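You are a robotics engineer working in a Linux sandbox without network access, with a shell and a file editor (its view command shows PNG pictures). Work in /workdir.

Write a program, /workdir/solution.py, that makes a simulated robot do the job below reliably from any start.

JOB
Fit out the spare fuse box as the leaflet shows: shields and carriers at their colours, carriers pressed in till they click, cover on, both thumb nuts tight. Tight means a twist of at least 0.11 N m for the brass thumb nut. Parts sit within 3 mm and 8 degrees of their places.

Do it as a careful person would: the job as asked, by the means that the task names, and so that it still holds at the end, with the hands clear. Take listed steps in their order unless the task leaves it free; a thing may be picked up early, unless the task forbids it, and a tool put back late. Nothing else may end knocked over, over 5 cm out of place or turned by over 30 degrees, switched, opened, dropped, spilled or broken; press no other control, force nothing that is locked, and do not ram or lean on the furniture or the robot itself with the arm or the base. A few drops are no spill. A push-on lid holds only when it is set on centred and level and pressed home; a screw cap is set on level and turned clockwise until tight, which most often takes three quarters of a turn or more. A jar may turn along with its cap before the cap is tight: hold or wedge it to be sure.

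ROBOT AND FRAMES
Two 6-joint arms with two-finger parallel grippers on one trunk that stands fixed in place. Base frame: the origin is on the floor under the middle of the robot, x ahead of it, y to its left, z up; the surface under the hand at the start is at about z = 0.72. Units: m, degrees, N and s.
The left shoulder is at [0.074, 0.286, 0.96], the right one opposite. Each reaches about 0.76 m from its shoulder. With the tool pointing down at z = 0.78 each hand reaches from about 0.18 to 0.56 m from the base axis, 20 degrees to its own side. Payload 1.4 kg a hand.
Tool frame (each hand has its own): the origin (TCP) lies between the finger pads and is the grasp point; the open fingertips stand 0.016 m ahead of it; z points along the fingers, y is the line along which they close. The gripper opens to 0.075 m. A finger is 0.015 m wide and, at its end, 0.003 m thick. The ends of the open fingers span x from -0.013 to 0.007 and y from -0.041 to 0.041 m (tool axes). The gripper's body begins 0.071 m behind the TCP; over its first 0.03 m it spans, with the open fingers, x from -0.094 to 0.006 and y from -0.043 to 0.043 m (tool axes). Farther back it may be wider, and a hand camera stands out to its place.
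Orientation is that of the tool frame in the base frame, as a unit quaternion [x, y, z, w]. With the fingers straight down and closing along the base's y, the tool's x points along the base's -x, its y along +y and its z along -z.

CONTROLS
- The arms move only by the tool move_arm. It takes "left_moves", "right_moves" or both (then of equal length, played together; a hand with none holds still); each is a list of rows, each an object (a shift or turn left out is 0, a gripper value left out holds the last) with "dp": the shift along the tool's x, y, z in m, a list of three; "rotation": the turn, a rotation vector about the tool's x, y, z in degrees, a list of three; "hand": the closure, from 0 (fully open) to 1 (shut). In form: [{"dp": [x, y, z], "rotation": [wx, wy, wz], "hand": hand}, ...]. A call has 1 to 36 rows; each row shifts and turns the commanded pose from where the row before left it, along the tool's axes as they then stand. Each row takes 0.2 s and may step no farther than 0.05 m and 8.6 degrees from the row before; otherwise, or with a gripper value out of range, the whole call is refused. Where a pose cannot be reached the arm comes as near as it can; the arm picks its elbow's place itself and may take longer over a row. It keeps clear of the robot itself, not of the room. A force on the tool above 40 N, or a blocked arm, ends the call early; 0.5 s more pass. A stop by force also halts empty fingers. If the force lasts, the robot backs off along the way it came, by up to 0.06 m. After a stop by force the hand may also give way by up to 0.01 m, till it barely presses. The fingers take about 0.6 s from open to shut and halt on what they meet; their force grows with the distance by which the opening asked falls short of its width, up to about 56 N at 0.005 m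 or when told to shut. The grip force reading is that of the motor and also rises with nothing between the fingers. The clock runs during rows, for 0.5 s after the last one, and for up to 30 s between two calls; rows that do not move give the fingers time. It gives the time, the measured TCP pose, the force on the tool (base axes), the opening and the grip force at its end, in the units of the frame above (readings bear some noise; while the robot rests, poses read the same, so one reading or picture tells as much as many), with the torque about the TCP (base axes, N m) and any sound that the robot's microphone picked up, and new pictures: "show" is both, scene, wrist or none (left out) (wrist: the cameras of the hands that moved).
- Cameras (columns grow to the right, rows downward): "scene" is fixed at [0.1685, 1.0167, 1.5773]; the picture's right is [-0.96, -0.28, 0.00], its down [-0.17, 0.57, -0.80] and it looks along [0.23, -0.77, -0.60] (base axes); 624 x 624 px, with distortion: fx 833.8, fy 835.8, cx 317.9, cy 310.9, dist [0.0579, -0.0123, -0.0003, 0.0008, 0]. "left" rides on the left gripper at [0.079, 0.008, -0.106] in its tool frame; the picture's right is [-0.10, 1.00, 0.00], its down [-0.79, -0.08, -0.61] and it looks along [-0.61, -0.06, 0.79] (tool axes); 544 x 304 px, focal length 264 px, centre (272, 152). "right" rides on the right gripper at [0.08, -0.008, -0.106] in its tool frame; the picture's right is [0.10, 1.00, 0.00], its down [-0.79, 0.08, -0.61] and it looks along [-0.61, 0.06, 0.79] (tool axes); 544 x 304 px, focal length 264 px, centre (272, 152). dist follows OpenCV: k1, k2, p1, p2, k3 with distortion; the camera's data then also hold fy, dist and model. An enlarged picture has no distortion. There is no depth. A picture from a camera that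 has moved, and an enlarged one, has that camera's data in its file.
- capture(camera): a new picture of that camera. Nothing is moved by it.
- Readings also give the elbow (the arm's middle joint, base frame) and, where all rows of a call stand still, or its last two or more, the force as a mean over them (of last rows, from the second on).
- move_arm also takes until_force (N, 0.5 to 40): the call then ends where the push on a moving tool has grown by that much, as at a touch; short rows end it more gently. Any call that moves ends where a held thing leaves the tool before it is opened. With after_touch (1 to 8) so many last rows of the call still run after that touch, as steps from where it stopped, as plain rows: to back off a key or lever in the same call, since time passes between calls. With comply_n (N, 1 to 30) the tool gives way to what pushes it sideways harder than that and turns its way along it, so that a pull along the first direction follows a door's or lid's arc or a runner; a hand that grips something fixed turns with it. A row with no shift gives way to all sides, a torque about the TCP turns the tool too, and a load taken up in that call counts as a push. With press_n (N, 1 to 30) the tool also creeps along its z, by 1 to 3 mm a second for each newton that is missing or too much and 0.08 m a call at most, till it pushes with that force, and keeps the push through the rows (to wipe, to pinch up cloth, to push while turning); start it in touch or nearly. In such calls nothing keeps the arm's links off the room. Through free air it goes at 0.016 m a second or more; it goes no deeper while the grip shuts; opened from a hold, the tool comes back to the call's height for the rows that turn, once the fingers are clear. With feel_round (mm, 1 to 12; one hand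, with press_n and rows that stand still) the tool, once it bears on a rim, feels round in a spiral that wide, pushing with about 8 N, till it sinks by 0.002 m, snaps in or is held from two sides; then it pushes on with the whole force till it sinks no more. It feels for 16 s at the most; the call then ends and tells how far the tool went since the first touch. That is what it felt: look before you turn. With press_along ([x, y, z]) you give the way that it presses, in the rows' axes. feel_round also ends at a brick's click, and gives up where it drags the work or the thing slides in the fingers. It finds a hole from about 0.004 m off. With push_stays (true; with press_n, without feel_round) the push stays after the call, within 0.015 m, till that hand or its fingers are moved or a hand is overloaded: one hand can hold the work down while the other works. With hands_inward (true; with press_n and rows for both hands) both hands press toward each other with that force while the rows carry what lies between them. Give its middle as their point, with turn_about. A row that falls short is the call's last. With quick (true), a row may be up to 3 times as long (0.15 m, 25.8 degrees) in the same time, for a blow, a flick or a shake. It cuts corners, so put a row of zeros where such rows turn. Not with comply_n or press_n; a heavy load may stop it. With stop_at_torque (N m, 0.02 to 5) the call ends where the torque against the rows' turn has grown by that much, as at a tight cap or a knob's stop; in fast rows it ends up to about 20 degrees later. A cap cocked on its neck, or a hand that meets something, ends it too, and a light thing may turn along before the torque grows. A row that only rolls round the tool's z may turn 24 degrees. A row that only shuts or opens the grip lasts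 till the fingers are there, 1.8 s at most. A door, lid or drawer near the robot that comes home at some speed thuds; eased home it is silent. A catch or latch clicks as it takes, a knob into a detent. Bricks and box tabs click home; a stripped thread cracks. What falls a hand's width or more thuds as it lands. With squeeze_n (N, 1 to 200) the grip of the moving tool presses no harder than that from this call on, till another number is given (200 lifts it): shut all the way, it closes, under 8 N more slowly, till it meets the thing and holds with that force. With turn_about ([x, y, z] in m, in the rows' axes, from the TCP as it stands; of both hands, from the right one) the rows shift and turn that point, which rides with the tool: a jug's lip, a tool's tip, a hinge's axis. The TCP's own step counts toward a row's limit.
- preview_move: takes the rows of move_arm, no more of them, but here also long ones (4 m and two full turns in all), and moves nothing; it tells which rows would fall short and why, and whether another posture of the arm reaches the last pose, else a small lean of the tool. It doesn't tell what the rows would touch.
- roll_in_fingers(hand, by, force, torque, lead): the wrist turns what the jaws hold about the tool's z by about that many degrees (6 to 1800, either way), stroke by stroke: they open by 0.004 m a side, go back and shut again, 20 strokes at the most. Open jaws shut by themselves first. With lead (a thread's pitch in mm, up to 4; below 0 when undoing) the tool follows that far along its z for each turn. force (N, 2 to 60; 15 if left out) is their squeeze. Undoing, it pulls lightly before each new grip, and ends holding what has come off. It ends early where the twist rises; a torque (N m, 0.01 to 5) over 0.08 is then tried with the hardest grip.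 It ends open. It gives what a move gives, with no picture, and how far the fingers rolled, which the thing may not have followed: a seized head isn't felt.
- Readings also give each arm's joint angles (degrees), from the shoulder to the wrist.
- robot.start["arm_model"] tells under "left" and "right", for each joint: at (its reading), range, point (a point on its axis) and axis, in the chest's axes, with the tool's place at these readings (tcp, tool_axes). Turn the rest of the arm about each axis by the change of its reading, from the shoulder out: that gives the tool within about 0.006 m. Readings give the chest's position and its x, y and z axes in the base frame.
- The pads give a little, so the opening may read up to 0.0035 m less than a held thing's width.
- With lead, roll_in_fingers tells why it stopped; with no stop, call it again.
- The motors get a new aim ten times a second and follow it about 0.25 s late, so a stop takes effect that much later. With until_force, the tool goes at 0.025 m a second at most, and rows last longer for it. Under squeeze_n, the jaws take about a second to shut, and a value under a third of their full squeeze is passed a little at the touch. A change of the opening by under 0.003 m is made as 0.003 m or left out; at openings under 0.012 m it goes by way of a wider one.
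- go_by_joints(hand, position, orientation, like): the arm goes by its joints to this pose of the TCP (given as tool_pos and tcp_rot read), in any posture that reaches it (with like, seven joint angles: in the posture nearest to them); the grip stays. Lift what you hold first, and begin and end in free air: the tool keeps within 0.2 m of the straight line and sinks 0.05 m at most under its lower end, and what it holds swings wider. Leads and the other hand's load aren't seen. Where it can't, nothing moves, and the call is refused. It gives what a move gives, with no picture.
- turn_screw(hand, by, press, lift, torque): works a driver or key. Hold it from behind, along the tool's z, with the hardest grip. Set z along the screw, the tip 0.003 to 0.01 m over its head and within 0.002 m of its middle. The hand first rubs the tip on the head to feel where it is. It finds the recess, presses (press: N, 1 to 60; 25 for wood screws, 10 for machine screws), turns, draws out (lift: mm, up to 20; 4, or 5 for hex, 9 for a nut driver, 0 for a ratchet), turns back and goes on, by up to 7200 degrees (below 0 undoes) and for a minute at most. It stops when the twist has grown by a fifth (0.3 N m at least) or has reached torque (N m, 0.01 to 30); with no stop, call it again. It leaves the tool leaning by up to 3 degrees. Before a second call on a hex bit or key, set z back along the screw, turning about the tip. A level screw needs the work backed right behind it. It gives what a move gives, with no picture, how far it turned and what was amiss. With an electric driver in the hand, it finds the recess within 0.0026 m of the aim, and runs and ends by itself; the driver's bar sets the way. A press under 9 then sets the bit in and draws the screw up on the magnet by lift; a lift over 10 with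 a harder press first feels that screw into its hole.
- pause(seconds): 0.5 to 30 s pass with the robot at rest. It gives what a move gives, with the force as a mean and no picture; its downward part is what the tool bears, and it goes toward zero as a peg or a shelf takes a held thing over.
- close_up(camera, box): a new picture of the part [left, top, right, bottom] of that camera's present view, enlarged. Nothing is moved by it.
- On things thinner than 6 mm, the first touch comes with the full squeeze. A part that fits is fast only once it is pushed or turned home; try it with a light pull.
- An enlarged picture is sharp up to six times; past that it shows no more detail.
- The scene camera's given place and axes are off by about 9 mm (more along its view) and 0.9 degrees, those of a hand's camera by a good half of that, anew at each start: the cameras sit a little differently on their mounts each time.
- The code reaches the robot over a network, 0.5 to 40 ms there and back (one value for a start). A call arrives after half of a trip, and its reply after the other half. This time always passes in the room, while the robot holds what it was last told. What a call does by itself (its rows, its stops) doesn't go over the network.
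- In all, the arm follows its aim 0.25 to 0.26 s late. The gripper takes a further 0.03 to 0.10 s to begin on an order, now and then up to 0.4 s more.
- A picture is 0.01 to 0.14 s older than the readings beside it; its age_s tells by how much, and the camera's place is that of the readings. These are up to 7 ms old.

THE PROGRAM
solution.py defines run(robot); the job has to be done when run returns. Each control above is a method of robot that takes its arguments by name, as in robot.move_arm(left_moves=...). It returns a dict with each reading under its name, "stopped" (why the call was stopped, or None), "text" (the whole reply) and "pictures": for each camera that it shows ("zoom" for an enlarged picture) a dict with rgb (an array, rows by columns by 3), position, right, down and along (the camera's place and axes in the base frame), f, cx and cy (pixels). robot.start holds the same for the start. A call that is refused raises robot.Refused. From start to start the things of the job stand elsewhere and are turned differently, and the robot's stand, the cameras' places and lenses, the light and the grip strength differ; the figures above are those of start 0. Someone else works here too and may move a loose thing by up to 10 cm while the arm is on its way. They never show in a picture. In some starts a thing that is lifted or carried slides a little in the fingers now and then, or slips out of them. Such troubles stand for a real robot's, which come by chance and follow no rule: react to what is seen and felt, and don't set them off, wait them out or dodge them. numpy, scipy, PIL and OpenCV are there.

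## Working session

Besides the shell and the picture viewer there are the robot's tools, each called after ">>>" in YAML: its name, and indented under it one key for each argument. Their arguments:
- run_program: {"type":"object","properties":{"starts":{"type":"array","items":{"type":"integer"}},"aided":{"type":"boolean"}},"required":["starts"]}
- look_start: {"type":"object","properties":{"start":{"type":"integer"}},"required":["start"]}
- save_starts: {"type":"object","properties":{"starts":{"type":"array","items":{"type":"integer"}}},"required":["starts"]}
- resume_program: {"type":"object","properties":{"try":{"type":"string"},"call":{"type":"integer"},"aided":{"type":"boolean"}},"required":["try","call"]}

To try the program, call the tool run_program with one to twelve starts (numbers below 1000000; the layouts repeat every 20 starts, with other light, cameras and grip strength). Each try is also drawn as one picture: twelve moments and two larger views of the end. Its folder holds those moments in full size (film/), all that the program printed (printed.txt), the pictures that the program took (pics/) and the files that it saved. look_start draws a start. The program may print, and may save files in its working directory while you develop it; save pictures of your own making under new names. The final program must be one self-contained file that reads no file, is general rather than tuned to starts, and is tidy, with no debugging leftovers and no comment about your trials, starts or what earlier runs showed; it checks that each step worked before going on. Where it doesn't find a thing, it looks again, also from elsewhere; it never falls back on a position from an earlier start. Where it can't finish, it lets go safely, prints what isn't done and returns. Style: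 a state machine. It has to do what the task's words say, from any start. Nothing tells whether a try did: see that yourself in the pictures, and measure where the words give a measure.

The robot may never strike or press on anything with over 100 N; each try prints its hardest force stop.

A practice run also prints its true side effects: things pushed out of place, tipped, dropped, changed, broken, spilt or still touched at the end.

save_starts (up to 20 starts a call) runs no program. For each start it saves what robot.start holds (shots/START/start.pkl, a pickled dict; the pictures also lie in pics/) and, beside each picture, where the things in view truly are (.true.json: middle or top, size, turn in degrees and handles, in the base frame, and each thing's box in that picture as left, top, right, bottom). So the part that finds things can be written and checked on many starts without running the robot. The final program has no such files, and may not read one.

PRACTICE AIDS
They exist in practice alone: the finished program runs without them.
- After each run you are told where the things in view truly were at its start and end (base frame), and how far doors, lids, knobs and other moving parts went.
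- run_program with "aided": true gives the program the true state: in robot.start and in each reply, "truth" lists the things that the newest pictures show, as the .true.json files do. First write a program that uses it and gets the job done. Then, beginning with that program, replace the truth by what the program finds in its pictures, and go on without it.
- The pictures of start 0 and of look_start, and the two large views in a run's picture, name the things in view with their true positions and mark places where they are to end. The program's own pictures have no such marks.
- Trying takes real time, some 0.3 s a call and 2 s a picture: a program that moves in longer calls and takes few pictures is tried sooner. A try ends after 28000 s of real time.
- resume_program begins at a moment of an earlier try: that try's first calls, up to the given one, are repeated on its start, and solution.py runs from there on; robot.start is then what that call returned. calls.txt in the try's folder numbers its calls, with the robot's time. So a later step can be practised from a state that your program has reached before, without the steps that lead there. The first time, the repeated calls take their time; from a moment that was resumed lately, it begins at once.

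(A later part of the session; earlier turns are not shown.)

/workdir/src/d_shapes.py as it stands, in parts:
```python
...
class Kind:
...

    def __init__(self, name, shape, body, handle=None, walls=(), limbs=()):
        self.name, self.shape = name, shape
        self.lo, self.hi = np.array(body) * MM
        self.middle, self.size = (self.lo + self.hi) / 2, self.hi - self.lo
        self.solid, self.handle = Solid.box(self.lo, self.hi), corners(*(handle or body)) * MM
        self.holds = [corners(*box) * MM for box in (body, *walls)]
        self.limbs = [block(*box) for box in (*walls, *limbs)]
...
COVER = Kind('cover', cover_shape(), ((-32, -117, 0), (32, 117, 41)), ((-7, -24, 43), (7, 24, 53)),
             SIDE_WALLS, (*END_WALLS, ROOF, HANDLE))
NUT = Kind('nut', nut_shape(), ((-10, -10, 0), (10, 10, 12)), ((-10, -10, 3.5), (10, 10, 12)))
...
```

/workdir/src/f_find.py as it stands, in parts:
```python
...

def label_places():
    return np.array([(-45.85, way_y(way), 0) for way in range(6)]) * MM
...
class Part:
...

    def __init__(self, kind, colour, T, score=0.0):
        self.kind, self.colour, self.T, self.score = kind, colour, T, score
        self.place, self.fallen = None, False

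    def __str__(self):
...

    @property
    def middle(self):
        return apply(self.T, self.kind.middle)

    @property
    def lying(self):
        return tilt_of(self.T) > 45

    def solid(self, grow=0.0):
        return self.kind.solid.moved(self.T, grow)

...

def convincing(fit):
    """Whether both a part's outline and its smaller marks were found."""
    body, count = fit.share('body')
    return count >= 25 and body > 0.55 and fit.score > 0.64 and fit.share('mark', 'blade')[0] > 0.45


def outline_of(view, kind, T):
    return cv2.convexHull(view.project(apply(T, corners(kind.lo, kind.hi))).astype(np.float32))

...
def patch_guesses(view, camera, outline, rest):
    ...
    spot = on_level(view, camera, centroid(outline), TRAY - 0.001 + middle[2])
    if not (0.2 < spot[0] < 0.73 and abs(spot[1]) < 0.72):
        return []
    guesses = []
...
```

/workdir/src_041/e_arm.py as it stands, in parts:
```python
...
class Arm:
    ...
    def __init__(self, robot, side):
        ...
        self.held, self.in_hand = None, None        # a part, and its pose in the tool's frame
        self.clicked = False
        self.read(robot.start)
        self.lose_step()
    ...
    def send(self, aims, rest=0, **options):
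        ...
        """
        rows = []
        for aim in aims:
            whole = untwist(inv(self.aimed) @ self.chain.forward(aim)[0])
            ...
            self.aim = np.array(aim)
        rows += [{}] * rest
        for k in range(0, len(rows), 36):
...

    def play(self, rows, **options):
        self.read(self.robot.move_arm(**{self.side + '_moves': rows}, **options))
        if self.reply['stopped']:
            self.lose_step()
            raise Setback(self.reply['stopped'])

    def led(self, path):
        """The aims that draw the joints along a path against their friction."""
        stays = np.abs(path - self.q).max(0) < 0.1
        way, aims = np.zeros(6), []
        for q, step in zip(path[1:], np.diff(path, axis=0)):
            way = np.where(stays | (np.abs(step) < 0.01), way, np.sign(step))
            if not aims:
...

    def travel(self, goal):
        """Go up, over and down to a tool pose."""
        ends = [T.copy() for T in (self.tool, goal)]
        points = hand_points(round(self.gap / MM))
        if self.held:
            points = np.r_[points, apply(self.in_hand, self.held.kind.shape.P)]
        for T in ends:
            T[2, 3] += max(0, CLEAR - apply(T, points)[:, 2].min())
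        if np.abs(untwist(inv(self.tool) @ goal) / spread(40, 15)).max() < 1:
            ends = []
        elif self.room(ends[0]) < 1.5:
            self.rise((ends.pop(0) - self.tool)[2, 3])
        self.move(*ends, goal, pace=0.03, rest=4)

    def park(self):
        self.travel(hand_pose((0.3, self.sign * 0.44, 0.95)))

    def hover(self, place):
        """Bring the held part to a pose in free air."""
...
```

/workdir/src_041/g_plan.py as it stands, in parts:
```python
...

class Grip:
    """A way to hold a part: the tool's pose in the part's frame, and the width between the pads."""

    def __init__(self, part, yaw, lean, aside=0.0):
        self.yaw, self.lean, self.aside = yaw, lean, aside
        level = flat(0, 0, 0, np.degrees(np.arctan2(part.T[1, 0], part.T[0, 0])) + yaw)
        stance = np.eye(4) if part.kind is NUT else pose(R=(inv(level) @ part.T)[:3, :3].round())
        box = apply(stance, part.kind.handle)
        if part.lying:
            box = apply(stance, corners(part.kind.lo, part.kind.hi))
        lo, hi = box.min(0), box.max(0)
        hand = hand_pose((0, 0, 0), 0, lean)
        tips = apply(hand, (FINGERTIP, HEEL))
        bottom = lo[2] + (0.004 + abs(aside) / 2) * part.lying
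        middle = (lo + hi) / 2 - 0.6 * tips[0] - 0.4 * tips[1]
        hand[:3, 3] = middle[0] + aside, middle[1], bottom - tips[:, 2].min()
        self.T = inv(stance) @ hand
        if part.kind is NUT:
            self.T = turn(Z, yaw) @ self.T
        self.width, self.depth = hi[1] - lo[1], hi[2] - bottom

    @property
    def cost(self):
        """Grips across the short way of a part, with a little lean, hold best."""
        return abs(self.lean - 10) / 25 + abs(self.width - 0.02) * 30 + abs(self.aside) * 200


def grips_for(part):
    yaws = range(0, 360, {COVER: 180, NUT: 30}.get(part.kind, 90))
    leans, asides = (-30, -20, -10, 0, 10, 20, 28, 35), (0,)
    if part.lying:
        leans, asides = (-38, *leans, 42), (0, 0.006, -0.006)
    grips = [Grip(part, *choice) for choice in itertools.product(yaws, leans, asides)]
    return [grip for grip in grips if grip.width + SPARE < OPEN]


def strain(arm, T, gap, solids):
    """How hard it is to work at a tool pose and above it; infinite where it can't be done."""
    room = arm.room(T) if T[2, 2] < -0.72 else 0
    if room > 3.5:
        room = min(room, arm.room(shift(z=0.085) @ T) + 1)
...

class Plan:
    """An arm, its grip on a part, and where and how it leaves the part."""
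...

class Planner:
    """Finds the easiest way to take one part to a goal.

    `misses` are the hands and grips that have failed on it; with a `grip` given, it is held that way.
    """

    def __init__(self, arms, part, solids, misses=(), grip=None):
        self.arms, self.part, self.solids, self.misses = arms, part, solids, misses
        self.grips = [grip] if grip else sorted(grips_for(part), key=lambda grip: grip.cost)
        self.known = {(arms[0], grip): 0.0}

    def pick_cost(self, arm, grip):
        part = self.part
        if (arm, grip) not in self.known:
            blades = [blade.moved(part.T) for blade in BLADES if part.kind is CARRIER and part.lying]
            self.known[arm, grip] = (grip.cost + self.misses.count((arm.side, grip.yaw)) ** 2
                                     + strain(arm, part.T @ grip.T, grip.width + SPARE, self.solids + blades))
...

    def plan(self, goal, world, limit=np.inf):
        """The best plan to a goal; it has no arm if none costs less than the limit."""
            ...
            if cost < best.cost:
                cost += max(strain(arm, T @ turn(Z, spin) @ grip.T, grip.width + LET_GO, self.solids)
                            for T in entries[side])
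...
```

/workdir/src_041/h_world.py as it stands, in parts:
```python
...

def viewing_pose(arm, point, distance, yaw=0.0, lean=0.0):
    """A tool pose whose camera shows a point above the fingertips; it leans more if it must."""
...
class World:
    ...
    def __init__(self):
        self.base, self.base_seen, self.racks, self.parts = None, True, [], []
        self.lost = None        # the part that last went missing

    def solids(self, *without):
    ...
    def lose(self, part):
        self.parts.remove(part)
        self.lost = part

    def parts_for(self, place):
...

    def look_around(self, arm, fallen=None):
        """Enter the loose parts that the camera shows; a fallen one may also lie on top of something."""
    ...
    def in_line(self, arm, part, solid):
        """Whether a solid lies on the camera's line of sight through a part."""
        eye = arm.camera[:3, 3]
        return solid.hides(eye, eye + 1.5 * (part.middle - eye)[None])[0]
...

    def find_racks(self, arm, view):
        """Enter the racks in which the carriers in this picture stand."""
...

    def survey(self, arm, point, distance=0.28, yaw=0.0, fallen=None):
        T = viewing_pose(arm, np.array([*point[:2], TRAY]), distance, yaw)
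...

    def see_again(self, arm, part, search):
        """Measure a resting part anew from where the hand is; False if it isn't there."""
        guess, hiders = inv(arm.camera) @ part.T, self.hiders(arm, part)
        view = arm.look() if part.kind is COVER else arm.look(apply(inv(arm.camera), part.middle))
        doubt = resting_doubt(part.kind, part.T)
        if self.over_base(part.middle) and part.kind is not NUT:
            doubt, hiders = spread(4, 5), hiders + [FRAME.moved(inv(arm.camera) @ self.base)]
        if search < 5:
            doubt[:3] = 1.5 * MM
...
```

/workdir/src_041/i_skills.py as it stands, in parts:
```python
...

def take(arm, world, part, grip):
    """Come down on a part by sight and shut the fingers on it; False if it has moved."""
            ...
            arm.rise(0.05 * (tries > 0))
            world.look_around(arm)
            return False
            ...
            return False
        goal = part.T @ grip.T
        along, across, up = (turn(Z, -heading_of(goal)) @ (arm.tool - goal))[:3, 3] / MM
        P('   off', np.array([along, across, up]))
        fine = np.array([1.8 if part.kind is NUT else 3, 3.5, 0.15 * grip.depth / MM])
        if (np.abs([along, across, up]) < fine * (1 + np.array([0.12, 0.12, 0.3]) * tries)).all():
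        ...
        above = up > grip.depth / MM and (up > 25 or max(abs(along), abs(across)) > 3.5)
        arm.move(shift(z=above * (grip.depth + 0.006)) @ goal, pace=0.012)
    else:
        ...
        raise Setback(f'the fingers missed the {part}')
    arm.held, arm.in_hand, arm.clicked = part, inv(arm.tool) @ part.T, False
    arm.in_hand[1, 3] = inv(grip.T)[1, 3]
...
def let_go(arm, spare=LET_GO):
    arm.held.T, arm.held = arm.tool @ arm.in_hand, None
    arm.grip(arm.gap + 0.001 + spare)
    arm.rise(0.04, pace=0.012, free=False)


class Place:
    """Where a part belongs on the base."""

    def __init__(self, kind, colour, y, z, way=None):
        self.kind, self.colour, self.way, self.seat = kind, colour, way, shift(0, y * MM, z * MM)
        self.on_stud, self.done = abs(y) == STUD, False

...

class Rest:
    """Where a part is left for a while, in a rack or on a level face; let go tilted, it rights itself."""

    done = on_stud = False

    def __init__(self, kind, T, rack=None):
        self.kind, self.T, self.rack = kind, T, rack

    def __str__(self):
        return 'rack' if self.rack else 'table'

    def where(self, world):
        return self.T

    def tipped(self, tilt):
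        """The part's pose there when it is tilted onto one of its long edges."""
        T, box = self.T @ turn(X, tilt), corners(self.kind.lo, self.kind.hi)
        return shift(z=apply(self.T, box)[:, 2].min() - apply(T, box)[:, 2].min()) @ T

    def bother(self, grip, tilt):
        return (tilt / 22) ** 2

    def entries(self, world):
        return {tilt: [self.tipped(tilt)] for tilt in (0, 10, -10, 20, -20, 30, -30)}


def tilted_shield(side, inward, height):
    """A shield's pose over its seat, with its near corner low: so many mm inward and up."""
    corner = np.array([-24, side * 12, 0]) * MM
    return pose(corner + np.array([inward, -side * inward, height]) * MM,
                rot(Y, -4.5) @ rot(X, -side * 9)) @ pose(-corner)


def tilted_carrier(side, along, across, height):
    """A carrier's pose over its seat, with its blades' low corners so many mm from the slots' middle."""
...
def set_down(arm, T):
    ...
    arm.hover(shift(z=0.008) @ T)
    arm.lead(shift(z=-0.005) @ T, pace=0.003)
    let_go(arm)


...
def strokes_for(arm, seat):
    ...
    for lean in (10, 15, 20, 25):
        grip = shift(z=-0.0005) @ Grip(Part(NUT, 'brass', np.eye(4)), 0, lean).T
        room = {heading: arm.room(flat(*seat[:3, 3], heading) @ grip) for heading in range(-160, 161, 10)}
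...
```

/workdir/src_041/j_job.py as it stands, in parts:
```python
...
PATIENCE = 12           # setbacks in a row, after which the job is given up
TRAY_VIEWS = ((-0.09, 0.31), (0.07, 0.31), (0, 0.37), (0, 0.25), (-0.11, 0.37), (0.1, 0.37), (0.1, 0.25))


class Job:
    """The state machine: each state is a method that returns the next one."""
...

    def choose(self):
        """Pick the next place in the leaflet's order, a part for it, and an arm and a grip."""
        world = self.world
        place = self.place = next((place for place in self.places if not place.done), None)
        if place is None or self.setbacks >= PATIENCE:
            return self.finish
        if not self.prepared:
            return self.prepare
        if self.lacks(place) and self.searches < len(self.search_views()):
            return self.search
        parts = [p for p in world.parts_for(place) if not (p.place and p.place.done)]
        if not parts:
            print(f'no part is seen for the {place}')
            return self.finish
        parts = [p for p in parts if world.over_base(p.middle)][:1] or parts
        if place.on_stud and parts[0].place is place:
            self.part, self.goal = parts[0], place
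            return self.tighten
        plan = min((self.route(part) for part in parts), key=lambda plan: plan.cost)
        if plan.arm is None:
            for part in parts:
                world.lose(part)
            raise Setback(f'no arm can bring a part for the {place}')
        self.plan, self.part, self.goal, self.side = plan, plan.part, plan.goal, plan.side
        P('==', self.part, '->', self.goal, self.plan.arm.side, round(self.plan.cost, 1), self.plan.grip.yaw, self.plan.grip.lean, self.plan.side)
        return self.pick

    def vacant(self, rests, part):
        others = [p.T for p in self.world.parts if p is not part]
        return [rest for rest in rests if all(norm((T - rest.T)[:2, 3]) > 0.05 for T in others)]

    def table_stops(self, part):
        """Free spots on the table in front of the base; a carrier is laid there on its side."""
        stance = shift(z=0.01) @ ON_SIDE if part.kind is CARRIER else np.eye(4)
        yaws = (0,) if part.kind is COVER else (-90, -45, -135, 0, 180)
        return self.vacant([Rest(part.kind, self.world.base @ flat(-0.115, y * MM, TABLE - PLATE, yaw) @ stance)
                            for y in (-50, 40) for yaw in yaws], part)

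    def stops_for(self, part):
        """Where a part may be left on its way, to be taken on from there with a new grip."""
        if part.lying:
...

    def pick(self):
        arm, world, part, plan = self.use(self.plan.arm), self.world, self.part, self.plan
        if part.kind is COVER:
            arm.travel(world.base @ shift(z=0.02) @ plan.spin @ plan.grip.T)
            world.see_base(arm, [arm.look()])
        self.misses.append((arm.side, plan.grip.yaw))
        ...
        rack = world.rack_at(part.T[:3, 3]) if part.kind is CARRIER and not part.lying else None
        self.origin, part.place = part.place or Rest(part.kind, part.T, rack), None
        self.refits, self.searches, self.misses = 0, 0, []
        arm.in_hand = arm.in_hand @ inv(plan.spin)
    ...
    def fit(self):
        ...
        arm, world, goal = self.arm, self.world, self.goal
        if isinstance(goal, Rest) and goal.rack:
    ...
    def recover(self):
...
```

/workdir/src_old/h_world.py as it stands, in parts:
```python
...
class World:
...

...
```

```bash
cd /workdir && python3 - <<'E'
from ed import *
# ---- find
cut('f','def convincing(fit):','def outline_of','''def convincing(fit):
    """Whether both a part's outline and its smaller marks were found."""
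    body, count = fit.share('body')
    marks = max(fit.share('mark', 'blade')[0], fit.share('inside')[0], fit.share('handle')[0] - 0.2)
    return count >= 25 and body > 0.55 and fit.score > 0.64 and marks > 0.45


''')
# ---- world
cut('h','    def look_around(','    def find_racks','''    def look_around(self, arm):
        """Enter the loose parts that the camera shows at rest, and their racks."""
        view, eye = arm.look(), arm.camera[:3, 3]
        for new in find_parts(view, arm.camera, arm.hiders()):
            same = [p for p in self.parts if norm(p.middle - new.middle) < 0.018]
            drawn = LEAFLET.moved(self.base).hides(eye, eye + 1.5 * (new.middle - eye)[None])[0]
            if drawn or self.over_base(new.middle) or any(p.place or p.fallen or p is arm.held for p in same):
                continue
            if same and alike(same[0], new) and same[0].lying == new.lying:
                same[0].T, same[0].score = new.T, max(new.score, same[0].score)
            elif not same or new.score > same[0].score - 0.05:
                self.parts = [p for p in self.parts if p not in same] + [new]
        self.find_racks(arm, view)

    def look_for(self, arm, sort, near):
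        """Look for one part of a sort that may lie anyhow and on anything; True if it is found."""
        solids = [] if sort.kind is COVER else self.solids()
        solids += [p.solid(0.012) for p in self.parts_for(sort)]
        fit, merit = Hunt(arm.look(), arm.camera, sort, arm.hiders(), solids).best(near)
        part = Part(sort.kind, sort.colour, arm.camera @ fit.T, fit.score, fallen=True)
        P('   hunt', part, f'{merit:.2f} {fit.score:.2f}', fit.count, part.middle * 1000, part.T[2, :3])
        found = (merit > 0.44 and fit.score > 0.74 and convincing(fit) and on_table(part.middle)
                 and self.see_again(arm, part, 5))
        self.parts += [part] * bool(found)
        return found

''')
cut('h','    def survey(','    def see_again','''    def survey(self, arm, point, distance=0.28, yaw=0.0, missing=None):
        T = viewing_pose(arm, np.array([*point[:2], TRAY]), distance, yaw)
        if T is not None:
            arm.travel(T)
            if not (missing and self.look_for(arm, missing, point)):
                self.look_around(arm)

''')
sub('h','''        if self.over_base(part.middle) and part.kind is not NUT:
            doubt, hiders = spread(4, 5), hiders + [FRAME.moved(inv(arm.camera) @ self.base)]
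''','''        if part.fallen or self.over_base(part.middle) and part.kind is not NUT:
            doubt, hiders = spread(4, 5), hiders + [FRAME.moved(inv(arm.camera) @ self.base)]
''')
sub('f','''    def __init__(self, kind, colour, T, score=0.0):
        self.kind, self.colour, self.T, self.score = kind, colour, T, score
        self.place, self.fallen = None, False
''','''    def __init__(self, kind, colour, T, score=0.0, fallen=False):
        self.kind, self.colour, self.T, self.score, self.fallen = kind, colour, T, score, fallen
        self.place = None
''')
sub('f','''    if not (0.2 < spot[0] < 0.73 and abs(spot[1]) < 0.72):
''','''    if not on_table(spot):
''')
sub('f','''def label_places():''','''def on_table(point):
    return 0.2 < point[0] < 0.73 and abs(point[1]) < 0.72


def label_places():''')
sub('f','''    def solid(self, grow=0.0):
        return self.kind.solid''','''    @property
    def stance(self):
        """The quarter turn that lays the part on the face that is most nearly down."""
        return max(STANCES, key=lambda S: S[2, :3] @ self.T[2, :3])

    def solid(self, grow=0.0):
        return self.kind.solid''')
# ---- plan
cut('g','class Grip:','class Plan:','''class Grip:
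    """A way to hold a box of a part: the tool's pose in the part's frame, and the width between the pads."""

    def __init__(self, stance, box, yaw, lean, aside=0.0, depth=None):
        self.yaw, self.lean, self.aside = yaw, lean, aside
        stance = turn(Z, -yaw) @ stance
        box = apply(stance, box)
        lo, hi = box.min(0), box.max(0)
        bottom = lo[2] if depth is None else max(lo[2] + 0.004 + abs(aside) / 2, hi[2] - depth)
        hand = hand_pose((0, 0, 0), 0, lean)
        tips = apply(hand, (FINGERTIP, HEEL))
        middle = (lo + hi) / 2 - 0.6 * tips[0] - 0.4 * tips[1]
        hand[:3, 3] = middle[0] + aside, middle[1], bottom - tips[:, 2].min()
        self.T, self.width, self.depth = inv(stance) @ hand, hi[1] - lo[1], hi[2] - bottom
        self.shallow = depth is not None and depth < 0.012

    @property
    def cost(self):
        """Deep grips across the short way of a part, with a little lean, hold best."""
        return abs(self.lean - 10) / 25 + abs(self.width - 0.02) * 30 + abs(self.aside) * 200 + 2 * self.shallow


LEANS = (-30, -20, -10, 0, 10, 20, 28, 35)


def nut_grip(yaw, lean):
    grip = Grip(np.eye(4), NUT.handle, 0, lean)
    grip.yaw, grip.T = yaw, turn(Z, yaw) @ grip.T
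    return grip


def fitting_grips(part):
    """The grips with which a standing part can be put in its place."""
    if part.kind is NUT:
        return [nut_grip(yaw, lean) for yaw in range(0, 360, 30) for lean in LEANS]
    yaws = range(0, 360, 180 if part.kind is COVER else 90)
    return [Grip(np.eye(4), part.kind.handle, yaw, lean) for yaw in yaws for lean in LEANS]


def salvage_grips(part):
    """The grips with which a part can be lifted from wherever it lies."""
    depths = (0.018,) if part.kind in (NUT, COVER) else (0.018, 0.008)
    choices = itertools.product(part.kind.holds, range(0, 360, 90), (-38, *LEANS, 42), (0, 0.006, -0.006), depths)
    grips = (Grip(part.stance, *choice) for choice in choices)
    return [grip for grip in grips if grip.width + SPARE < OPEN]


def strain(arm, T, gap, solids, steepest=44, brush=2):
    """How hard it is to work at a tool pose and above it; infinite where it can't be done.

    The hand may tilt by `steepest` degrees, and the soft arm may brush things by `brush` mm.
    """
    tilt = 180 - tilt_of(T)
    room = arm.room(T) if tilt < steepest else 0
    if room > 3.5:
        room = min(room, arm.room(shift(z=0.085) @ T) + 1)
    free = clearance(T, gap, solids) / MM if room > 3.5 else -np.inf
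    if free < -brush:
        return np.inf
    return (max(0, 14 - room) / 5 + max(0, 4 - free) / 2 + max(0, 1 - free) * 4
            + abs(heading_of(T)) / 200 + max(0, tilt - 44) / 6)


''')
cut('g','class Planner:','    def plan(','''class Planner:
    """Finds the easiest way to take one part to a goal; `misses` are the grips that have failed on it."""

    def __init__(self, arms, part, grips, solids, misses=()):
        self.arms, self.part, self.solids, self.misses = arms, part, solids, misses
        self.grips, self.known = sorted(grips, key=lambda grip: grip.cost), {}

    def pick_cost(self, arm, grip):
        part = self.part
        if part is not arm.held and (arm, grip) not in self.known:
            solids = self.solids + [limb.moved(part.T) for limb in part.kind.limbs if part.lying]
            self.known[arm, grip] = (grip.cost + self.misses.count((arm.side, grip.yaw)) ** 2
                                     + strain(arm, part.T @ grip.T, grip.width + SPARE, solids, brush=2 + 3 * part.fallen))
        return self.known.get((arm, grip), 0.0)

''')
sub('g',"grip.width + LET_GO, self.solids)","grip.width + LET_GO, self.solids, goal.steepest)")
# ---- skills
cut('i','        goal = part.T @ grip.T','        P(','''        goal = part.T @ grip.T
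        closing, out = goal[:3, 1], way_out(goal)
        along, across, up = np.array([np.cross(closing, out), closing, out]) @ (arm.tool - goal)[:3, 3] / MM
''')
sub('i',"arm.move(shift(z=above * (grip.depth + 0.006)) @ goal, pace=0.012)","arm.move(pose(out * above * (grip.depth + 0.006)) @ goal, pace=0.012)")
sub('i','''def take(arm''','''def way_out(T):
    """The steepest way up along which the pads of a hand at T slide off a part."""
    return unit(Z - T[2, 1] * T[:3, 1])


def take(arm''')
sub('i','''    arm.grip(arm.gap + 0.001 + spare)
''','''    arm.grip(arm.gap + 0.001 + spare)
    back = pose(0.028 * way_out(arm.tool)) @ arm.tool
    if abs(arm.tool[2, 1]) > 0.3 and arm.room(back) > 1.5:
        arm.move(back, pace=0.006, free=False)
''')
sub('i','''    """Where a part belongs on the base."""
''','''    """Where a part belongs on the base."""

    steepest = 44
''')
cut('i','class Rest:','def tilted_shield','''class Rest:
    """Where a part is left for a while, in a rack or on a level face.

    It may be let go tilted about an axis of its own, as it then rights itself.
    """

    done = on_stud = False

    def __init__(self, kind, T, rack=None, axis=X):
        self.kind, self.T, self.rack, self.axis = kind, T, rack, axis
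        self.steepest = 44 if rack else 86

    def __str__(self):
        return 'rack' if self.rack else 'table'

    def where(self, world):
        return self.T

    def tipped(self, tilt):
        """The part's pose there when it is tilted onto one of its edges."""
        T, box = self.T @ turn(self.axis, tilt), self.kind.holds[0]
        return shift(z=apply(self.T, box)[:, 2].min() - apply(T, box)[:, 2].min()) @ T

    def bother(self, grip, tilt):
        return (tilt / 22) ** 2

    def entries(self, world):
        """The tilts that stay well short of the one at which the part would topple."""
        height = lambda tilt: apply(self.tipped(tilt), self.kind.balance)[2]
        return {tilt: [self.tipped(tilt)] for tilt in sorted(range(-40, 41, 10), key=abs)
                if height(1.4 * tilt) >= height(1.3 * tilt)}


''')
sub('d',"""        self.middle, self.size = (self.lo + self.hi) / 2, self.hi - self.lo
""","""        self.middle, self.size = (self.lo + self.hi) / 2, self.hi - self.lo
        self.balance = self.middle + top_heavy * MM * Z
""")
sub('d',"walls=(), limbs=()):","walls=(), limbs=(), top_heavy=0):")
sub('d',"SIDE_WALLS, (*END_WALLS, ROOF, HANDLE))","SIDE_WALLS, (*END_WALLS, ROOF, HANDLE), top_heavy=9)")
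sub('i',"Grip(Part(NUT, 'brass', np.eye(4)), 0, lean).T","nut_grip(0, lean).T")
sub('i','''    arm.lead(shift(z=-0.005) @ T, pace=0.003)
    let_go(arm)
''','''    arm.lead(shift(z=-0.005) @ T, pace=0.003)
    let_go(arm, 0.008)
''')
E
grep -n "Planner\|table_stops\|stops_for\|lost" src/j_job.py; python3 - <<'E'
import pickle,numpy as np
s=pickle.load(open('/workdir/shots/0/start.pkl','rb')); print(s['arm_model']['left']['range'], s['arm_model']['right']['range'])
E
```

```text
96:    def table_stops(self, part):
103:    def stops_for(self, part):
108:            return self.vacant(racks, part) + self.table_stops(part)
118:        planner = Planner(self.arms, part, solids, self.misses)
120:        for stop in self.stops_for(part) if best.cost > 3.5 else ():
126:            onward = Planner(self.arms, left, solids)
137:        """Where to look for a missing part: round where it was lost, then all over."""
138:        lost, own = self.world.lost, 1 if self.place.kind in (SHIELD, COVER) else -1
140:        views = [(lost.middle, *sight) for sight in sights if lost and alike(lost, self.place)]
147:        arm, lost = self.arm if abs(point[1]) < 0.1 else self.left if point[1] > 0 else self.right, self.world.lost
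148:        self.world.survey(self.use(arm), point, distance, yaw, lost if lost and alike(lost, self.place) else None)
260:        goals += self.table_stops(self.part)
262:        planner = Planner([arm], self.part, world.solids(self.part), grip=grip)
[[-148.0, 173.0], [-88.0, 118.0], [0.0, 0.0], [2.0, 175.0], [-88.0, 88.0], [2.0, 178.0], [-118.0, 118.0]] [[-148.0, 173.0], [-88.0, 118.0], [0.0, 0.0], [2.0, 175.0], [-88.0, 88.0], [2.0, 178.0], [-118.0, 118.0]]
```

```bash
cd /workdir && python3 - <<'E'
from ed import *
# ---- arm
cut('e','        rows = []\n        for aim in aims:','        rows += [{}] * rest','''        rows, longest = [], np.array([0.04, np.radians(20 if options.get('quick') else 8)])
        for aim in aims:
            for n in itertools.count(1):
                poses = [self.chain.forward(q)[0] for q in np.linspace(self.aim, aim, n + 1)]
                if all((norm(untwist(inv(a) @ b).reshape(2, 3)) < longest).all() for a, b in zip(poses, poses[1:])):
                    break
            for T in poses[1:]:
                step = untwist(inv(self.aimed) @ T)
                dp, rotation = step[:3].round(4), np.degrees(step[3:]).round(2)
                rows.append({'dp': dp.tolist(), 'rotation': rotation.tolist()})
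                self.aimed = self.aimed @ twist(np.r_[dp, np.radians(rotation)])
            self.aim = np.array(aim)
''')
cut('e','    def play(','    def led(','''    def play(self, rows, **options):
        try:
            self.read(self.robot.move_arm(**{self.side + '_moves': rows}, **options))
            trouble = self.reply['stopped']
        except self.robot.Refused as refusal:
            trouble = str(refusal)
        if trouble:
            self.slipped |= 'left the tool' in trouble
            self.lose_step()
            raise Setback(trouble)

''')
sub('e',"        self.clicked = False\n","        self.clicked = self.slipped = False\n")
sub('i',"arm.held, arm.in_hand, arm.clicked = part, inv(arm.tool) @ part.T, False","arm.held, arm.in_hand, arm.clicked, arm.slipped = part, inv(arm.tool) @ part.T, False, False")
cut('e','    def travel(','    def park(','''    def travel(self, goal):
        """Go up, over and down to a tool pose."""
        points = hand_points(round(self.gap / MM))
        if self.held:
            points = np.r_[points, apply(self.in_hand, self.held.kind.shape.P)]
        dip = lambda T: max(0, CLEAR - apply(T, points)[:, 2].min())
        ends = [shift(z=dip(T)) @ T for T in (self.tool, goal)]
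        if np.abs(untwist(inv(self.tool) @ goal) / spread(40, 15)).max() < 1:
            ends = []
        elif self.room(ends[0]) < 1.5:
            self.rise((ends.pop(0) - self.tool)[2, 3])
        elif self.held:
            more = max(dip(self.forward(q)[0]) for q in self.path_to(ends[1], 0.03, self.inverse(ends[0])))
            higher = [shift(z=more) @ T for T in ends]
            ends = higher if more > 0.01 and self.room(*higher) > 3 else ends
        self.move(*ends, goal, pace=0.03, rest=4)

''')
# ---- world
sub('h',"        self.lost = None        # the part that last went missing\n","        self.leads = []         # views of where a part was last known to be\n")
sub('h',"        self.lost = part\n","        self.leads = [(part.middle, *sight) for sight in SIGHTS]\n")
sub('h',"def viewing_pose(","SIGHTS = (0.28, 0), (0.22, 30), (0.33, -30)        # distances and headings from which to look\n\n\ndef viewing_pose(")
sub('h',"""    def look_around(self, arm):""","""    def look_around(self, arm, view):""")
sub('h',"view, eye = arm.look(), arm.camera[:3, 3]","eye = arm.camera[:3, 3]")
sub('h','''    def look_for(self, arm, sort, near):
        """Look for one part of a sort that may lie anyhow and on anything; True if it is found."""''','''    def look_for(self, arm, view, sort, near):
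        """Enter one part of a sort that may lie anyhow and on anything, if the camera shows it."""''')
sub('h',"Hunt(arm.look(), arm.camera","Hunt(view, arm.camera")
cut('h',"        found = (merit","    def find_racks",'''        likely = merit > 0.44 and fit.score > 0.74 and convincing(fit) and on_table(part.middle)
        if likely and self.see_again(arm, part, 5):
            self.parts.append(part)

''')
sub('h','''            if not (missing and self.look_for(arm, missing, point)):
                self.look_around(arm)
''','''            view = arm.look()
            if missing:
                self.look_for(arm, view, missing, point)
            self.look_around(arm, view)
''')
sub('h',"same = [p for p in self.parts if norm(p.middle - new.middle) < 0.018]","same = [p for p in self.parts if norm(p.middle - new.middle) < (0.06 if p.kind is new.kind is COVER else 0.018)]")
sub('i',"world.look_around(arm)","world.look_around(arm, arm.look())")
sub('i',"self.on_stud, self.done = abs(y) == STUD, False","self.on_stud, self.done, self.put_off = abs(y) == STUD, False, 0")
# ---- job
sub('j',"(0.1, 0.37), (0.1, 0.25))\n","""(0.1, 0.37), (0.1, 0.25))
SWEEP = [(x, side * y, *sight) for sight in SIGHTS      # views all over the table, a part's own side first
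         for side in (1, -1) for y in (0.31, 0.15, 0.42, 0) for x in (-0.09, 0.07)]
""")
cut('j','    def choose(self):','    def pick(self):','''    def choose(self):
        """Pick the next place in the leaflet's order, a part for it, and an arm and a grip.

        A place for which no part can be had is put off till the others of its step are done.
        """
        world, due = self.world, [place for place in self.places if not place.done]
        if not due or self.setbacks >= PATIENCE:
            return self.finish
        if not self.prepared:
            return self.prepare
        due = [place for place in due if place.kind is due[0].kind]
        place = self.place = min(due, key=lambda place: place.put_off)
        if self.lacks(place) and (world.leads or self.searches < len(SWEEP)):
            return self.search
        parts = [p for p in world.parts_for(place) if not (p.place and p.place.done)]
        if not parts:
            place.put_off, self.searches, self.setbacks = place.put_off + 1, 0, self.setbacks + 5
            raise Setback(f'no part is seen for the {place}')
        parts = [p for p in parts if world.over_base(p.middle)][:1] or parts
        if place.on_stud and parts[0].place is place:
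            self.part, self.goal = parts[0], place
            return self.tighten
        plan = min((self.route(part) for part in parts), key=lambda plan: plan.cost)
        if plan.arm is None:
            place.put_off += 1
            for part in parts if place.put_off > 1 else ():
                world.lose(part)
            raise Setback(f'no arm can bring a part for the {place}')
        self.plan, self.part, self.goal, self.side = plan, plan.part, plan.goal, plan.side
        P('==', self.part, '->', self.goal, self.plan.arm.side, round(self.plan.cost, 1), self.plan.grip.yaw, self.plan.grip.lean, self.plan.side)
        return self.pick

    def route(self, part):
        """The plan for a part's next move: to its place, or to a stop if that makes it easier."""
        world, best = self.world, Plan()
        if not part.lying:
            planner = Planner(self.arms, part, fitting_grips(part), world.solids(part), self.misses)
            best = planner.plan(self.place, world)
            if best.cost > 3.5:
                best = self.by_way_of(self.base_stops(part), planner, best)
        if best.cost > (12 if part.fallen else 30):
            planner = Planner(self.arms, part, salvage_grips(part), world.solids(part), self.misses)
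            best = self.by_way_of(self.rack_stops(part) + self.table_stops(part), planner, best)
        return best

    def by_way_of(self, stops, planner, best):
        """The best of a plan and those to these stops, with what is then left to do counted in."""
        world, part = self.world, planner.part
        for stop in stops:
            left = Part(part.kind, part.colour, stop.where(world))
            extra = 6 if left.lying else 1
            plan = planner.plan(stop, world, best.cost - extra)
            if plan.arm is None:
                continue
            if left.lying:
                steep = [grip for grip in salvage_grips(left) if grip.T[2, 2] < -0.55]
                onward = Planner(self.arms, left, steep, planner.solids)
                extra += min((onward.pick_cost(arm, grip) for arm in self.arms for grip in steep), default=0) / 2
            elif not stop.rack:
                extra += Planner(self.arms, left, fitting_grips(left), planner.solids).plan(self.place, world).cost / 2
            plan.cost += extra
            best = min(best, plan, key=lambda plan: plan.cost)
        return best

    def base_stops(self, part):
        """Where on the base a standing part may wait, to be taken on from there with a new grip."""
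        if part.place or part.kind is COVER:
            return []
        if part.kind is NUT:
            return [Place(NUT, 'brass', y, 41) for y in (-70, 70)]
        return [p for p in self.places if p.kind is part.kind and not p.done and p is not self.place]

    def vacant(self, rests, part):
        others = [p.T for p in self.world.parts if p is not part]
        return [rest for rest in rests if all(norm((T - rest.T)[:2, 3]) > 0.05 for T in others)]

    def rack_stops(self, part):
        return self.vacant([Rest(CARRIER, rack.T @ shift(y=y * MM), rack)
                            for rack in self.world.racks for y in (0, 70, -70) if part.kind is CARRIER], part)

    def table_stops(self, part):
        """Free spots in front of the base, or in its tray for the cover.

        A carrier is laid on its side there, and so is a cover that lies on its back.
        """
        kind, base = part.kind, self.world.base
        if kind is COVER:
            stance, axes = turn(Y, 90 * (part.T[2, 2] < -0.7)), [Y]
            spots = [flat(*self.beside_base(0, 0.31)[:2], TRAY, yaw) for yaw in range(0, 360, 30)]
        else:
            stance, axes = (ON_SIDE, [X, Z]) if kind is CARRIER else (np.eye(4), [X, Y])
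            spots = [base @ flat(-0.115, y * MM, TABLE - PLATE, yaw) for y in (-50, 40) for yaw in (-90, -45, -135, 0, 180)]
        stance = shift(z=np.abs(stance[2, :3]) @ kind.size / 2) @ stance @ pose(-kind.middle)
        return self.vacant([Rest(kind, spot @ stance, axis=axis) for axis in axes for spot in spots], part)

    def search(self):
        """Look for a missing part: round where it was lost, then all over."""
        if self.world.leads:
            point, *sight = self.world.leads.pop(0)
        else:
            x, y, *sight = SWEEP[self.searches]
            point = self.beside_base(x, y if self.place.kind in (SHIELD, COVER) else -y)
            self.searches += 1
        arm = self.arm if abs(point[1]) < 0.1 else self.left if point[1] > 0 else self.right
        self.world.survey(self.use(arm), point, *sight, self.place)
        return self.choose

''')
sub('j','''        if part.kind is COVER:
            arm.travel(world.base @ shift(z=0.02) @ plan.spin @ plan.grip.T)
''','''        if part.kind is COVER and plan.goal is self.place:
            in_the_way = part.fallen and norm((part.middle - world.base[:3, 3])[:2]) < 0.2
            arm.travel(world.base @ shift(z=0.09 if in_the_way else 0.02) @ plan.spin @ plan.grip.T)
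''')
sub('j',"self.origin, part.place = part.place or Rest(part.kind, part.T, rack), None","self.origin, part.place, part.fallen = part.place or Rest(part.kind, part.T, rack), None, False")
sub('j',"self.refits, self.searches, self.misses = 0, 0, []","self.refits, self.searches, self.misses, world.leads = 0, 0, [], []")
sub('j',"        if arm.gap > 0.008:\n            return self.replan","        if arm.gap > 0.008 or self.plan.grip.width < 0.008 and not arm.slipped:\n            return self.replan")
sub('j',"Planner([arm], self.part, world.solids(self.part), grip=grip)","Planner([arm], self.part, [grip], world.solids(self.part))")
sub('i',"    steepest = 44\n","    rack, steepest = None, 44\n")
sub('j',"if isinstance(goal, Rest) and goal.rack:","if goal.rack:")
E
python3 - <<'E'
import json,glob,numpy as np
for s in range(20):
    t=json.load(open(glob.glob(f'/workdir/shots/{s}/pics/*scene.true.json')[0]))
    t=t if isinstance(t,list) else t.get('things',t)
    if s==0: print([x.get('name') for x in t]); print([x for x in t if 'tray' in x['name']])
E
```

```text
['six-way fuse base', 'green fuse shield', 'red fuse shield', 'yellow fuse shield', 'blue fuse shield', 'white fuse shield', 'white fuse shield', 'fuse cover', 'green fuse carrier', 'red fuse carrier', 'yellow fuse carrier', 'blue fuse carrier', 'white fuse carrier', 'white fuse carrier', 'brass thumb nut', 'brass thumb nut']
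[]
```

```bash
cd /workdir && python3 - <<'E'
import json,glob,numpy as np
for s in range(20):
    t=json.load(open(glob.glob(f'/workdir/shots/{s}/pics/*scene.true.json')[0]))
    t=t if isinstance(t,list) else t.get('things',t)
    g=lambda n:[np.array(x.get('middle') or x.get('top')) for x in t if n in x['name']]
    b=g('base')[0]; sh=np.array(g('shield'))-b; c=g('cover')
    print(s,b[:2].round(2),'shields',sh.min(0)[:2].round(2),sh.max(0)[:2].round(2),'cover',(c[0]-b)[:2].round(2) if c else None)
E
cat > t_route.py <<'E'
from t_o import *
import sys,time
CASES={'a':(142,242,127),'b':(145,230,114),'c':(146,396,188),'d':(152,298,148),'e':(157,247,123),'f':(158,252,129),'g':(149,523,256),'i':(143,430,201),'j':(143,512,240),'k':(153,702,329),'l':(155,750,332),'m':(153,281,140),'o':(155,306,141)}
def fix(job):
    w=job.world
    for p in w.parts+w.racks: p.fallen=False
    for p in job.places: p.put_off=0
    w.leads=[]
for c in sys.argv[1]:
    s,call,i=CASES[c]; job=load(f'041_start{s}',call); L=pickle.load(open(f'runs/041_start{s}/log.pkl','rb')); w=job.world; fix(job)
    l=L[i]; arm=job.left if l['side']=='left' else job.right; arm.q,arm.gap=l['q'],l['gap']; v=View(l['pic']); arm.look=lambda *a,**k: v
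    w.look_for(arm,v,job.place,on_level(v,arm.camera,np.array([272,86.]),TRAY))
    part=w.parts[-1]
    for k in range(4):
        t=time.time(); p=job.route(part)
        if p.arm is None: print(c,'no plan',time.time()-t); break
        g=p.grip; T=part.T@g.T
        G=(p.goal.entries(w)[p.side][0])@p.spin@g.T
        print(c,part,'->',p.goal,p.arm.side,f'cost {p.cost:.1f} w {g.width*1000:.0f} d {g.depth*1000:.0f} lean {g.lean} aside {g.aside} side {p.side} tilt {180-tilt_of(T):.0f} {180-tilt_of(G):.0f} clear {1000*clearance(T,g.width+SPARE,w.solids(part)):.1f} {time.time()-t:.1f}s',p.arm.inverse(G).round())
        if p.goal is job.place: break
        part.T=p.goal.where(w); part.fallen=False
E
export OMP_NUM_THREADS=1 OPENBLAS_NUM_THREADS=1; (python3 t_route.py abcdef > o1.txt 2>&1 &) ; python3 t_route.py gijklmo > o2.txt 2>&1; sleep 45; cat o1.txt o2.txt | grep -v '   see'
```

```text
   hunt white carrier 0.62 0.82 146 [453.39  50.14 761.43] [ 0.01  1.   -0.03]
g white carrier -> rack right cost 4.4 w 44 d 16 lean 42 aside 0 side -10 tilt 39 38 clear 3.6 0.9s [-25.  49. 104.  42.  56.  57.]
g white carrier -> white carrier in way 2 right cost 0.6 w 20 d 14 lean 20 aside 0.0 side -1 tilt 20 23 clear 7.8 0.1s [39. 46. 82. 24. 88. 28.]
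   hunt white carrier 0.67 0.85 150 [ 475.43 -215.14  753.26] [-0.05 -1.    0.01]
i white carrier -> rack right cost 4.2 w 44 d 16 lean 28 aside 0 side -20 tilt 28 41 clear 6.6 0.6s [-19.  61.  81.  50.  49.  66.]
i white carrier -> white carrier in way 1 right cost 1.7 w 44 d 14 lean 10 aside 0.0 side -1 tilt 11 22 clear 7.9 0.3s [ 30.  47.  80.  42.  67. -70.]
   hunt cream cover 0.63 0.81 333 [444.03 219.59 757.69] [-0.2   0.03 -0.98]
j cream cover -> table left cost 13.5 w 2 d 18 lean 20 aside 0 side 10 tilt 25 81 clear 4.6 2.0s [-32.  55. 130. -67.  19.  57.]
j cream cover -> table left cost 7.2 w 41 d 18 lean 10 aside 0 side -30 tilt 10 61 clear 47.9 6.4s [-29.  46. 116.  -2.  31.  15.]
j cream cover -> cream cover left cost 1.2 w 48 d 10 lean 10 aside 0.0 side 0 tilt 10 10 clear 44.9 0.0s [33. 49. 75. 47. 97. 43.]
   hunt cream cover 0.53 0.84 265 [606.24 236.52 752.09] [ 0.02 -0.03 -1.  ]
k cream cover -> table left cost 14.3 w 2 d 18 lean 28 aside 0 side 10 tilt 26 81 clear 11.5 1.5s [-41.  59. 116. -58.  21.  56.]
k cream cover -> table left cost 7.1 w 41 d 18 lean 10 aside 0 side -30 tilt 10 61 clear 47.9 5.7s [-38.  59.  85.  30.  32.  -2.]
k cream cover -> cream cover left cost 1.2 w 48 d 10 lean 10 aside 0.0 side 0 tilt 10 10 clear 44.9 0.0s [21. 46. 80. 43. 96. 21.]
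   hunt cream cover 0.58 0.82 281 [476.81 327.34 767.16] [ 1.   -0.1   0.01]
l cream cover -> table left cost 7.4 w 41 d 18 lean 10 aside 0 side -30 tilt 16 61 clear 30.9 14.8s [-42.  59.  85.  37.  30. -10.]
l cream cover -> cream cover left cost 1.2 w 48 d 10 lean 10 aside 0.0 side 0 tilt 10 10 clear 44.9 0.0s [22. 38. 94. 35. 94. 27.]
   hunt green carrier 0.69 0.84 138 [490.7   88.89 759.85] [-0.02 -1.    0.02]
m green carrier -> rack right cost 5.3 w 44 d 16 lean 42 aside 0 side -10 tilt 41 38 clear 1.6 0.7s [-17.  46. 109.  35.  54.  68.]
m green carrier -> white carrier in way 2 right cost 2.5 w 20 d 14 lean 35 aside 0.0 side -1 tilt 35 37 clear 7.7 1.4s [ 45.  51.  77.  15. 105.  42.]
m green carrier -> green carrier in way 6 left cost 0.9 w 20 d 14 lean 10 aside 0.0 side -1 tilt 10 16 clear 7.9 0.1s [ 18.  46.  83.  44. 107.  15.]
   hunt yellow shield 0.54 0.83 117 [444.48 169.52 755.77] [-0.09 -0.99  0.07]
o red shield -> yellow shield in way 4 left cost 2.7 w 48 d 6 lean 10 aside 0.0 side -1 tilt 10 5 clear 2.0 0.2s [ 27.  41.  98.  33.  91. -58.]Traceback (most recent call last):
  File "<stdin>", line 6, in <module>
TypeError: unsupported operand type(s) for -: 'NoneType' and 'NoneType'
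```

```bash
cd /workdir && cat o1.txt | grep -v '   see'; pgrep -f t_route; python3 - <<'E'
import json,glob,numpy as np
for s in range(20):
    t=json.load(open(glob.glob(f'/workdir/shots/{s}/pics/*scene.true.json')[0]))
    t=t if isinstance(t,list) else t.get('things',t)
    if s==0: print(t[0])
    key=[k for k in t[0] if isinstance(t[0][k],list) and len(t[0][k])==3][0]
    g=lambda n:[np.array([v for k,v in x.items() if isinstance(v,list) and len(v)==3][0]) for x in t if n in x['name']]
    b=g('base')[0]; sh=np.array(g('shield'))-b; c=g('cover')
    print(s,b[:2].round(2),'shields',sh.min(0)[:2].round(2),sh.max(0)[:2].round(2),'cover',(c[0]-b)[:2].round(2) if c else None)
E
```

```text
   hunt green carrier 0.55 0.83 146 [348.91  39.18 738.85] [ 1.    0.   -0.02]
a green carrier -> table left cost 12.2 w 20 d 18 lean 10 aside 0 side -40 tilt 11 51 clear 18.0 37.5s [ 17.  37. 140. -32.  50.  41.]
a green carrier -> rack right cost 4.2 w 44 d 16 lean 42 aside 0 side -10 tilt 42 38 clear 3.0 0.6s [-30.  57.  87.  61.  58.  55.]
a green carrier -> green carrier in way 6 right cost 1.6 w 20 d 14 lean 35 aside 0.0 side -1 tilt 34 37 clear 7.7 0.2s [ 48.  52.  76.  20. 105.  45.]
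   hunt green carrier 0.51 0.79 142 [501.91  84.3  739.17] [-0.59  0.02 -0.81]
b green carrier -> table left cost 41.8 w 20 d 8 lean 35 aside -0.006 side 30 tilt 2 65 clear -3.8 4.2s [ 18.  49. 143. -59.  36.  34.]
b green carrier -> rack right cost 4.0 w 44 d 16 lean 42 aside 0 side 10 tilt 42 38 clear 3.9 0.6s [-31.  55.  91.  57.  59.  52.]
b green carrier -> green carrier in way 6 right cost 1.2 w 20 d 14 lean 28 aside 0.0 side -1 tilt 26 30 clear 7.8 0.2s [48. 49. 79. 21. 94. 32.]
   hunt blue carrier 0.65 0.83 142 [ 416.3  -301.47  742.46] [-0.57  0.02 -0.82]
c blue carrier -> table right cost 16.5 w 20 d 8 lean 20 aside 0 side 30 tilt 15 62 clear 4.9 6.8s [ 35.  53. 129. -61.  55.  62.]
c blue carrier -> table left cost 8.9 w 22 d 16 lean 20 aside 0 side -10 tilt 20 30 clear 2.5 4.6s [ 44.  33. 123.   5. 113.  46.]
c blue carrier -> table left cost 8.9 w 22 d 16 lean 20 aside 0 side -10 tilt 20 30 clear 2.5 4.6s [ 44.  33. 123.   5. 113.  46.]
c blue carrier -> table left cost 8.9 w 22 d 16 lean 20 aside 0 side -10 tilt 20 30 clear 2.5 4.6s [ 44.  33. 123.   5. 113.  46.]
   hunt red carrier 0.66 0.77 163 [493.32 -43.71 745.3 ] [ 0.14 -0.51  0.85]
d no plan 0.6792023181915283
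   hunt green carrier 0.52 0.80 139 [ 449.15 -337.42  744.83] [1.   0.01 0.09]
e green carrier -> table right cost 13.5 w 22 d 8 lean -38 aside 0 side -10 tilt 38 43 clear 2.1 16.4s [ 58.  36. 122.  -2. 124.  53.]
e green carrier -> rack right cost 4.8 w 44 d 16 lean 42 aside 0 side -10 tilt 42 37 clear 2.5 0.7s [-32.  55.  93.  54.  57.  50.]
e green carrier -> green carrier in way 6 right cost 3.2 w 20 d 14 lean 35 aside 0.0 side -1 tilt 35 37 clear 7.7 0.3s [ 47.  55.  71.  21. 108.  48.]
   hunt green carrier 0.49 0.80 146 [ 455.85 -218.93  728.81] [ 0.37 -0.77  0.52]
f green carrier -> table right cost 26.5 w 22 d 8 lean 35 aside -0.006 side 0 tilt 33 36 clear -1.7 1.7s [ 58.  44. 103.  16. 119.  53.]
f green carrier -> rack right cost 6.1 w 44 d 8 lean 42 aside 0 side -10 tilt 42 38 clear 7.3 1.2s [-15.  48. 107.  39.  52.  68.]
f green carrier -> white carrier in way 2 right cost 2.1 w 20 d 14 lean 20 aside 0.0 side -1 tilt 20 24 clear 7.8 1.1s [37. 49. 77. 32. 93. 39.]
f green carrier -> green carrier in way 6 left cost 0.9 w 20 d 14 lean 10 aside 0.0 side -1 tilt 11 16 clear 7.9 0.1s [ 24.  47.  82.  44. 104.  13.]
{'name': 'six-way fuse base', 'centre': [0.458, -0.039, 0.755], 'size': [0.3, 0.11, 0.07], 'yaw': -93.0, 'tilt': 0, 'foot_top_z': [0.72, 0.79], 'box': [274, 269, 394, 401]}
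0 [ 0.46 -0.04] shields [-0.07  0.25] [0.01 0.39] cover [0.11 0.32]
1 [0.48 0.12] shields [-0.08  0.24] [0.02 0.38] cover [0.1  0.31]
2 [0.46 0.01] shields [-0.08  0.25] [0.02 0.39] cover [0.1  0.31]
3 [0.45 0.02] shields [-0.08  0.24] [0.02 0.39] cover [0.11 0.31]
4 [ 0.45 -0.03] shields [-0.13  0.23] [-0.04  0.37] cover [0.05 0.3 ]
5 [0.45 0.01] shields [-0.05  0.26] [0.06 0.4 ] cover [0.13 0.32]
6 [0.47 0.02] shields [-0.08  0.25] [0.01 0.39] cover [0.1  0.31]
7 [0.5  0.06] shields [-0.07  0.24] [0.05 0.39] cover [0.12 0.33]
8 [0.49 0.13] shields [-0.09  0.23] [0.   0.37] cover [0.09 0.3 ]
9 [0.45 0.06] shields [-0.05  0.26] [0.04 0.4 ] cover [0.13 0.32]
10 [ 0.49 -0.03] shields [-0.1   0.24] [-0.01  0.39] cover [0.08 0.32]
11 [0.5  0.07] shields [-0.06  0.24] [0.03 0.38] cover [0.12 0.31]
12 [0.48 0.12] shields [-0.1   0.23] [-0.01  0.38] cover [0.08 0.31]
13 [0.48 0.12] shields [-0.08  0.23] [0.02 0.37] cover [0.11 0.3 ]
14 [0.42 0.18] shields [-0.08  0.24] [0.01 0.38] cover [0.1  0.32]
15 [0.45 0.12] shields [-0.06  0.24] [0.05 0.38] cover [0.13 0.33]
16 [0.47 0.  ] shields [-0.08  0.25] [0.02 0.4 ] cover [0.11 0.32]
17 [0.47 0.01] shields [-0.07  0.26] [0.03 0.4 ] cover [0.12 0.32]
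18 [0.46 0.06] shields [-0.08  0.26] [0.01 0.4 ] cover [0.11 0.33]
19 [0.47 0.01] shields [-0.09  0.25] [0.   0.39] cover [0.09 0.32]
```

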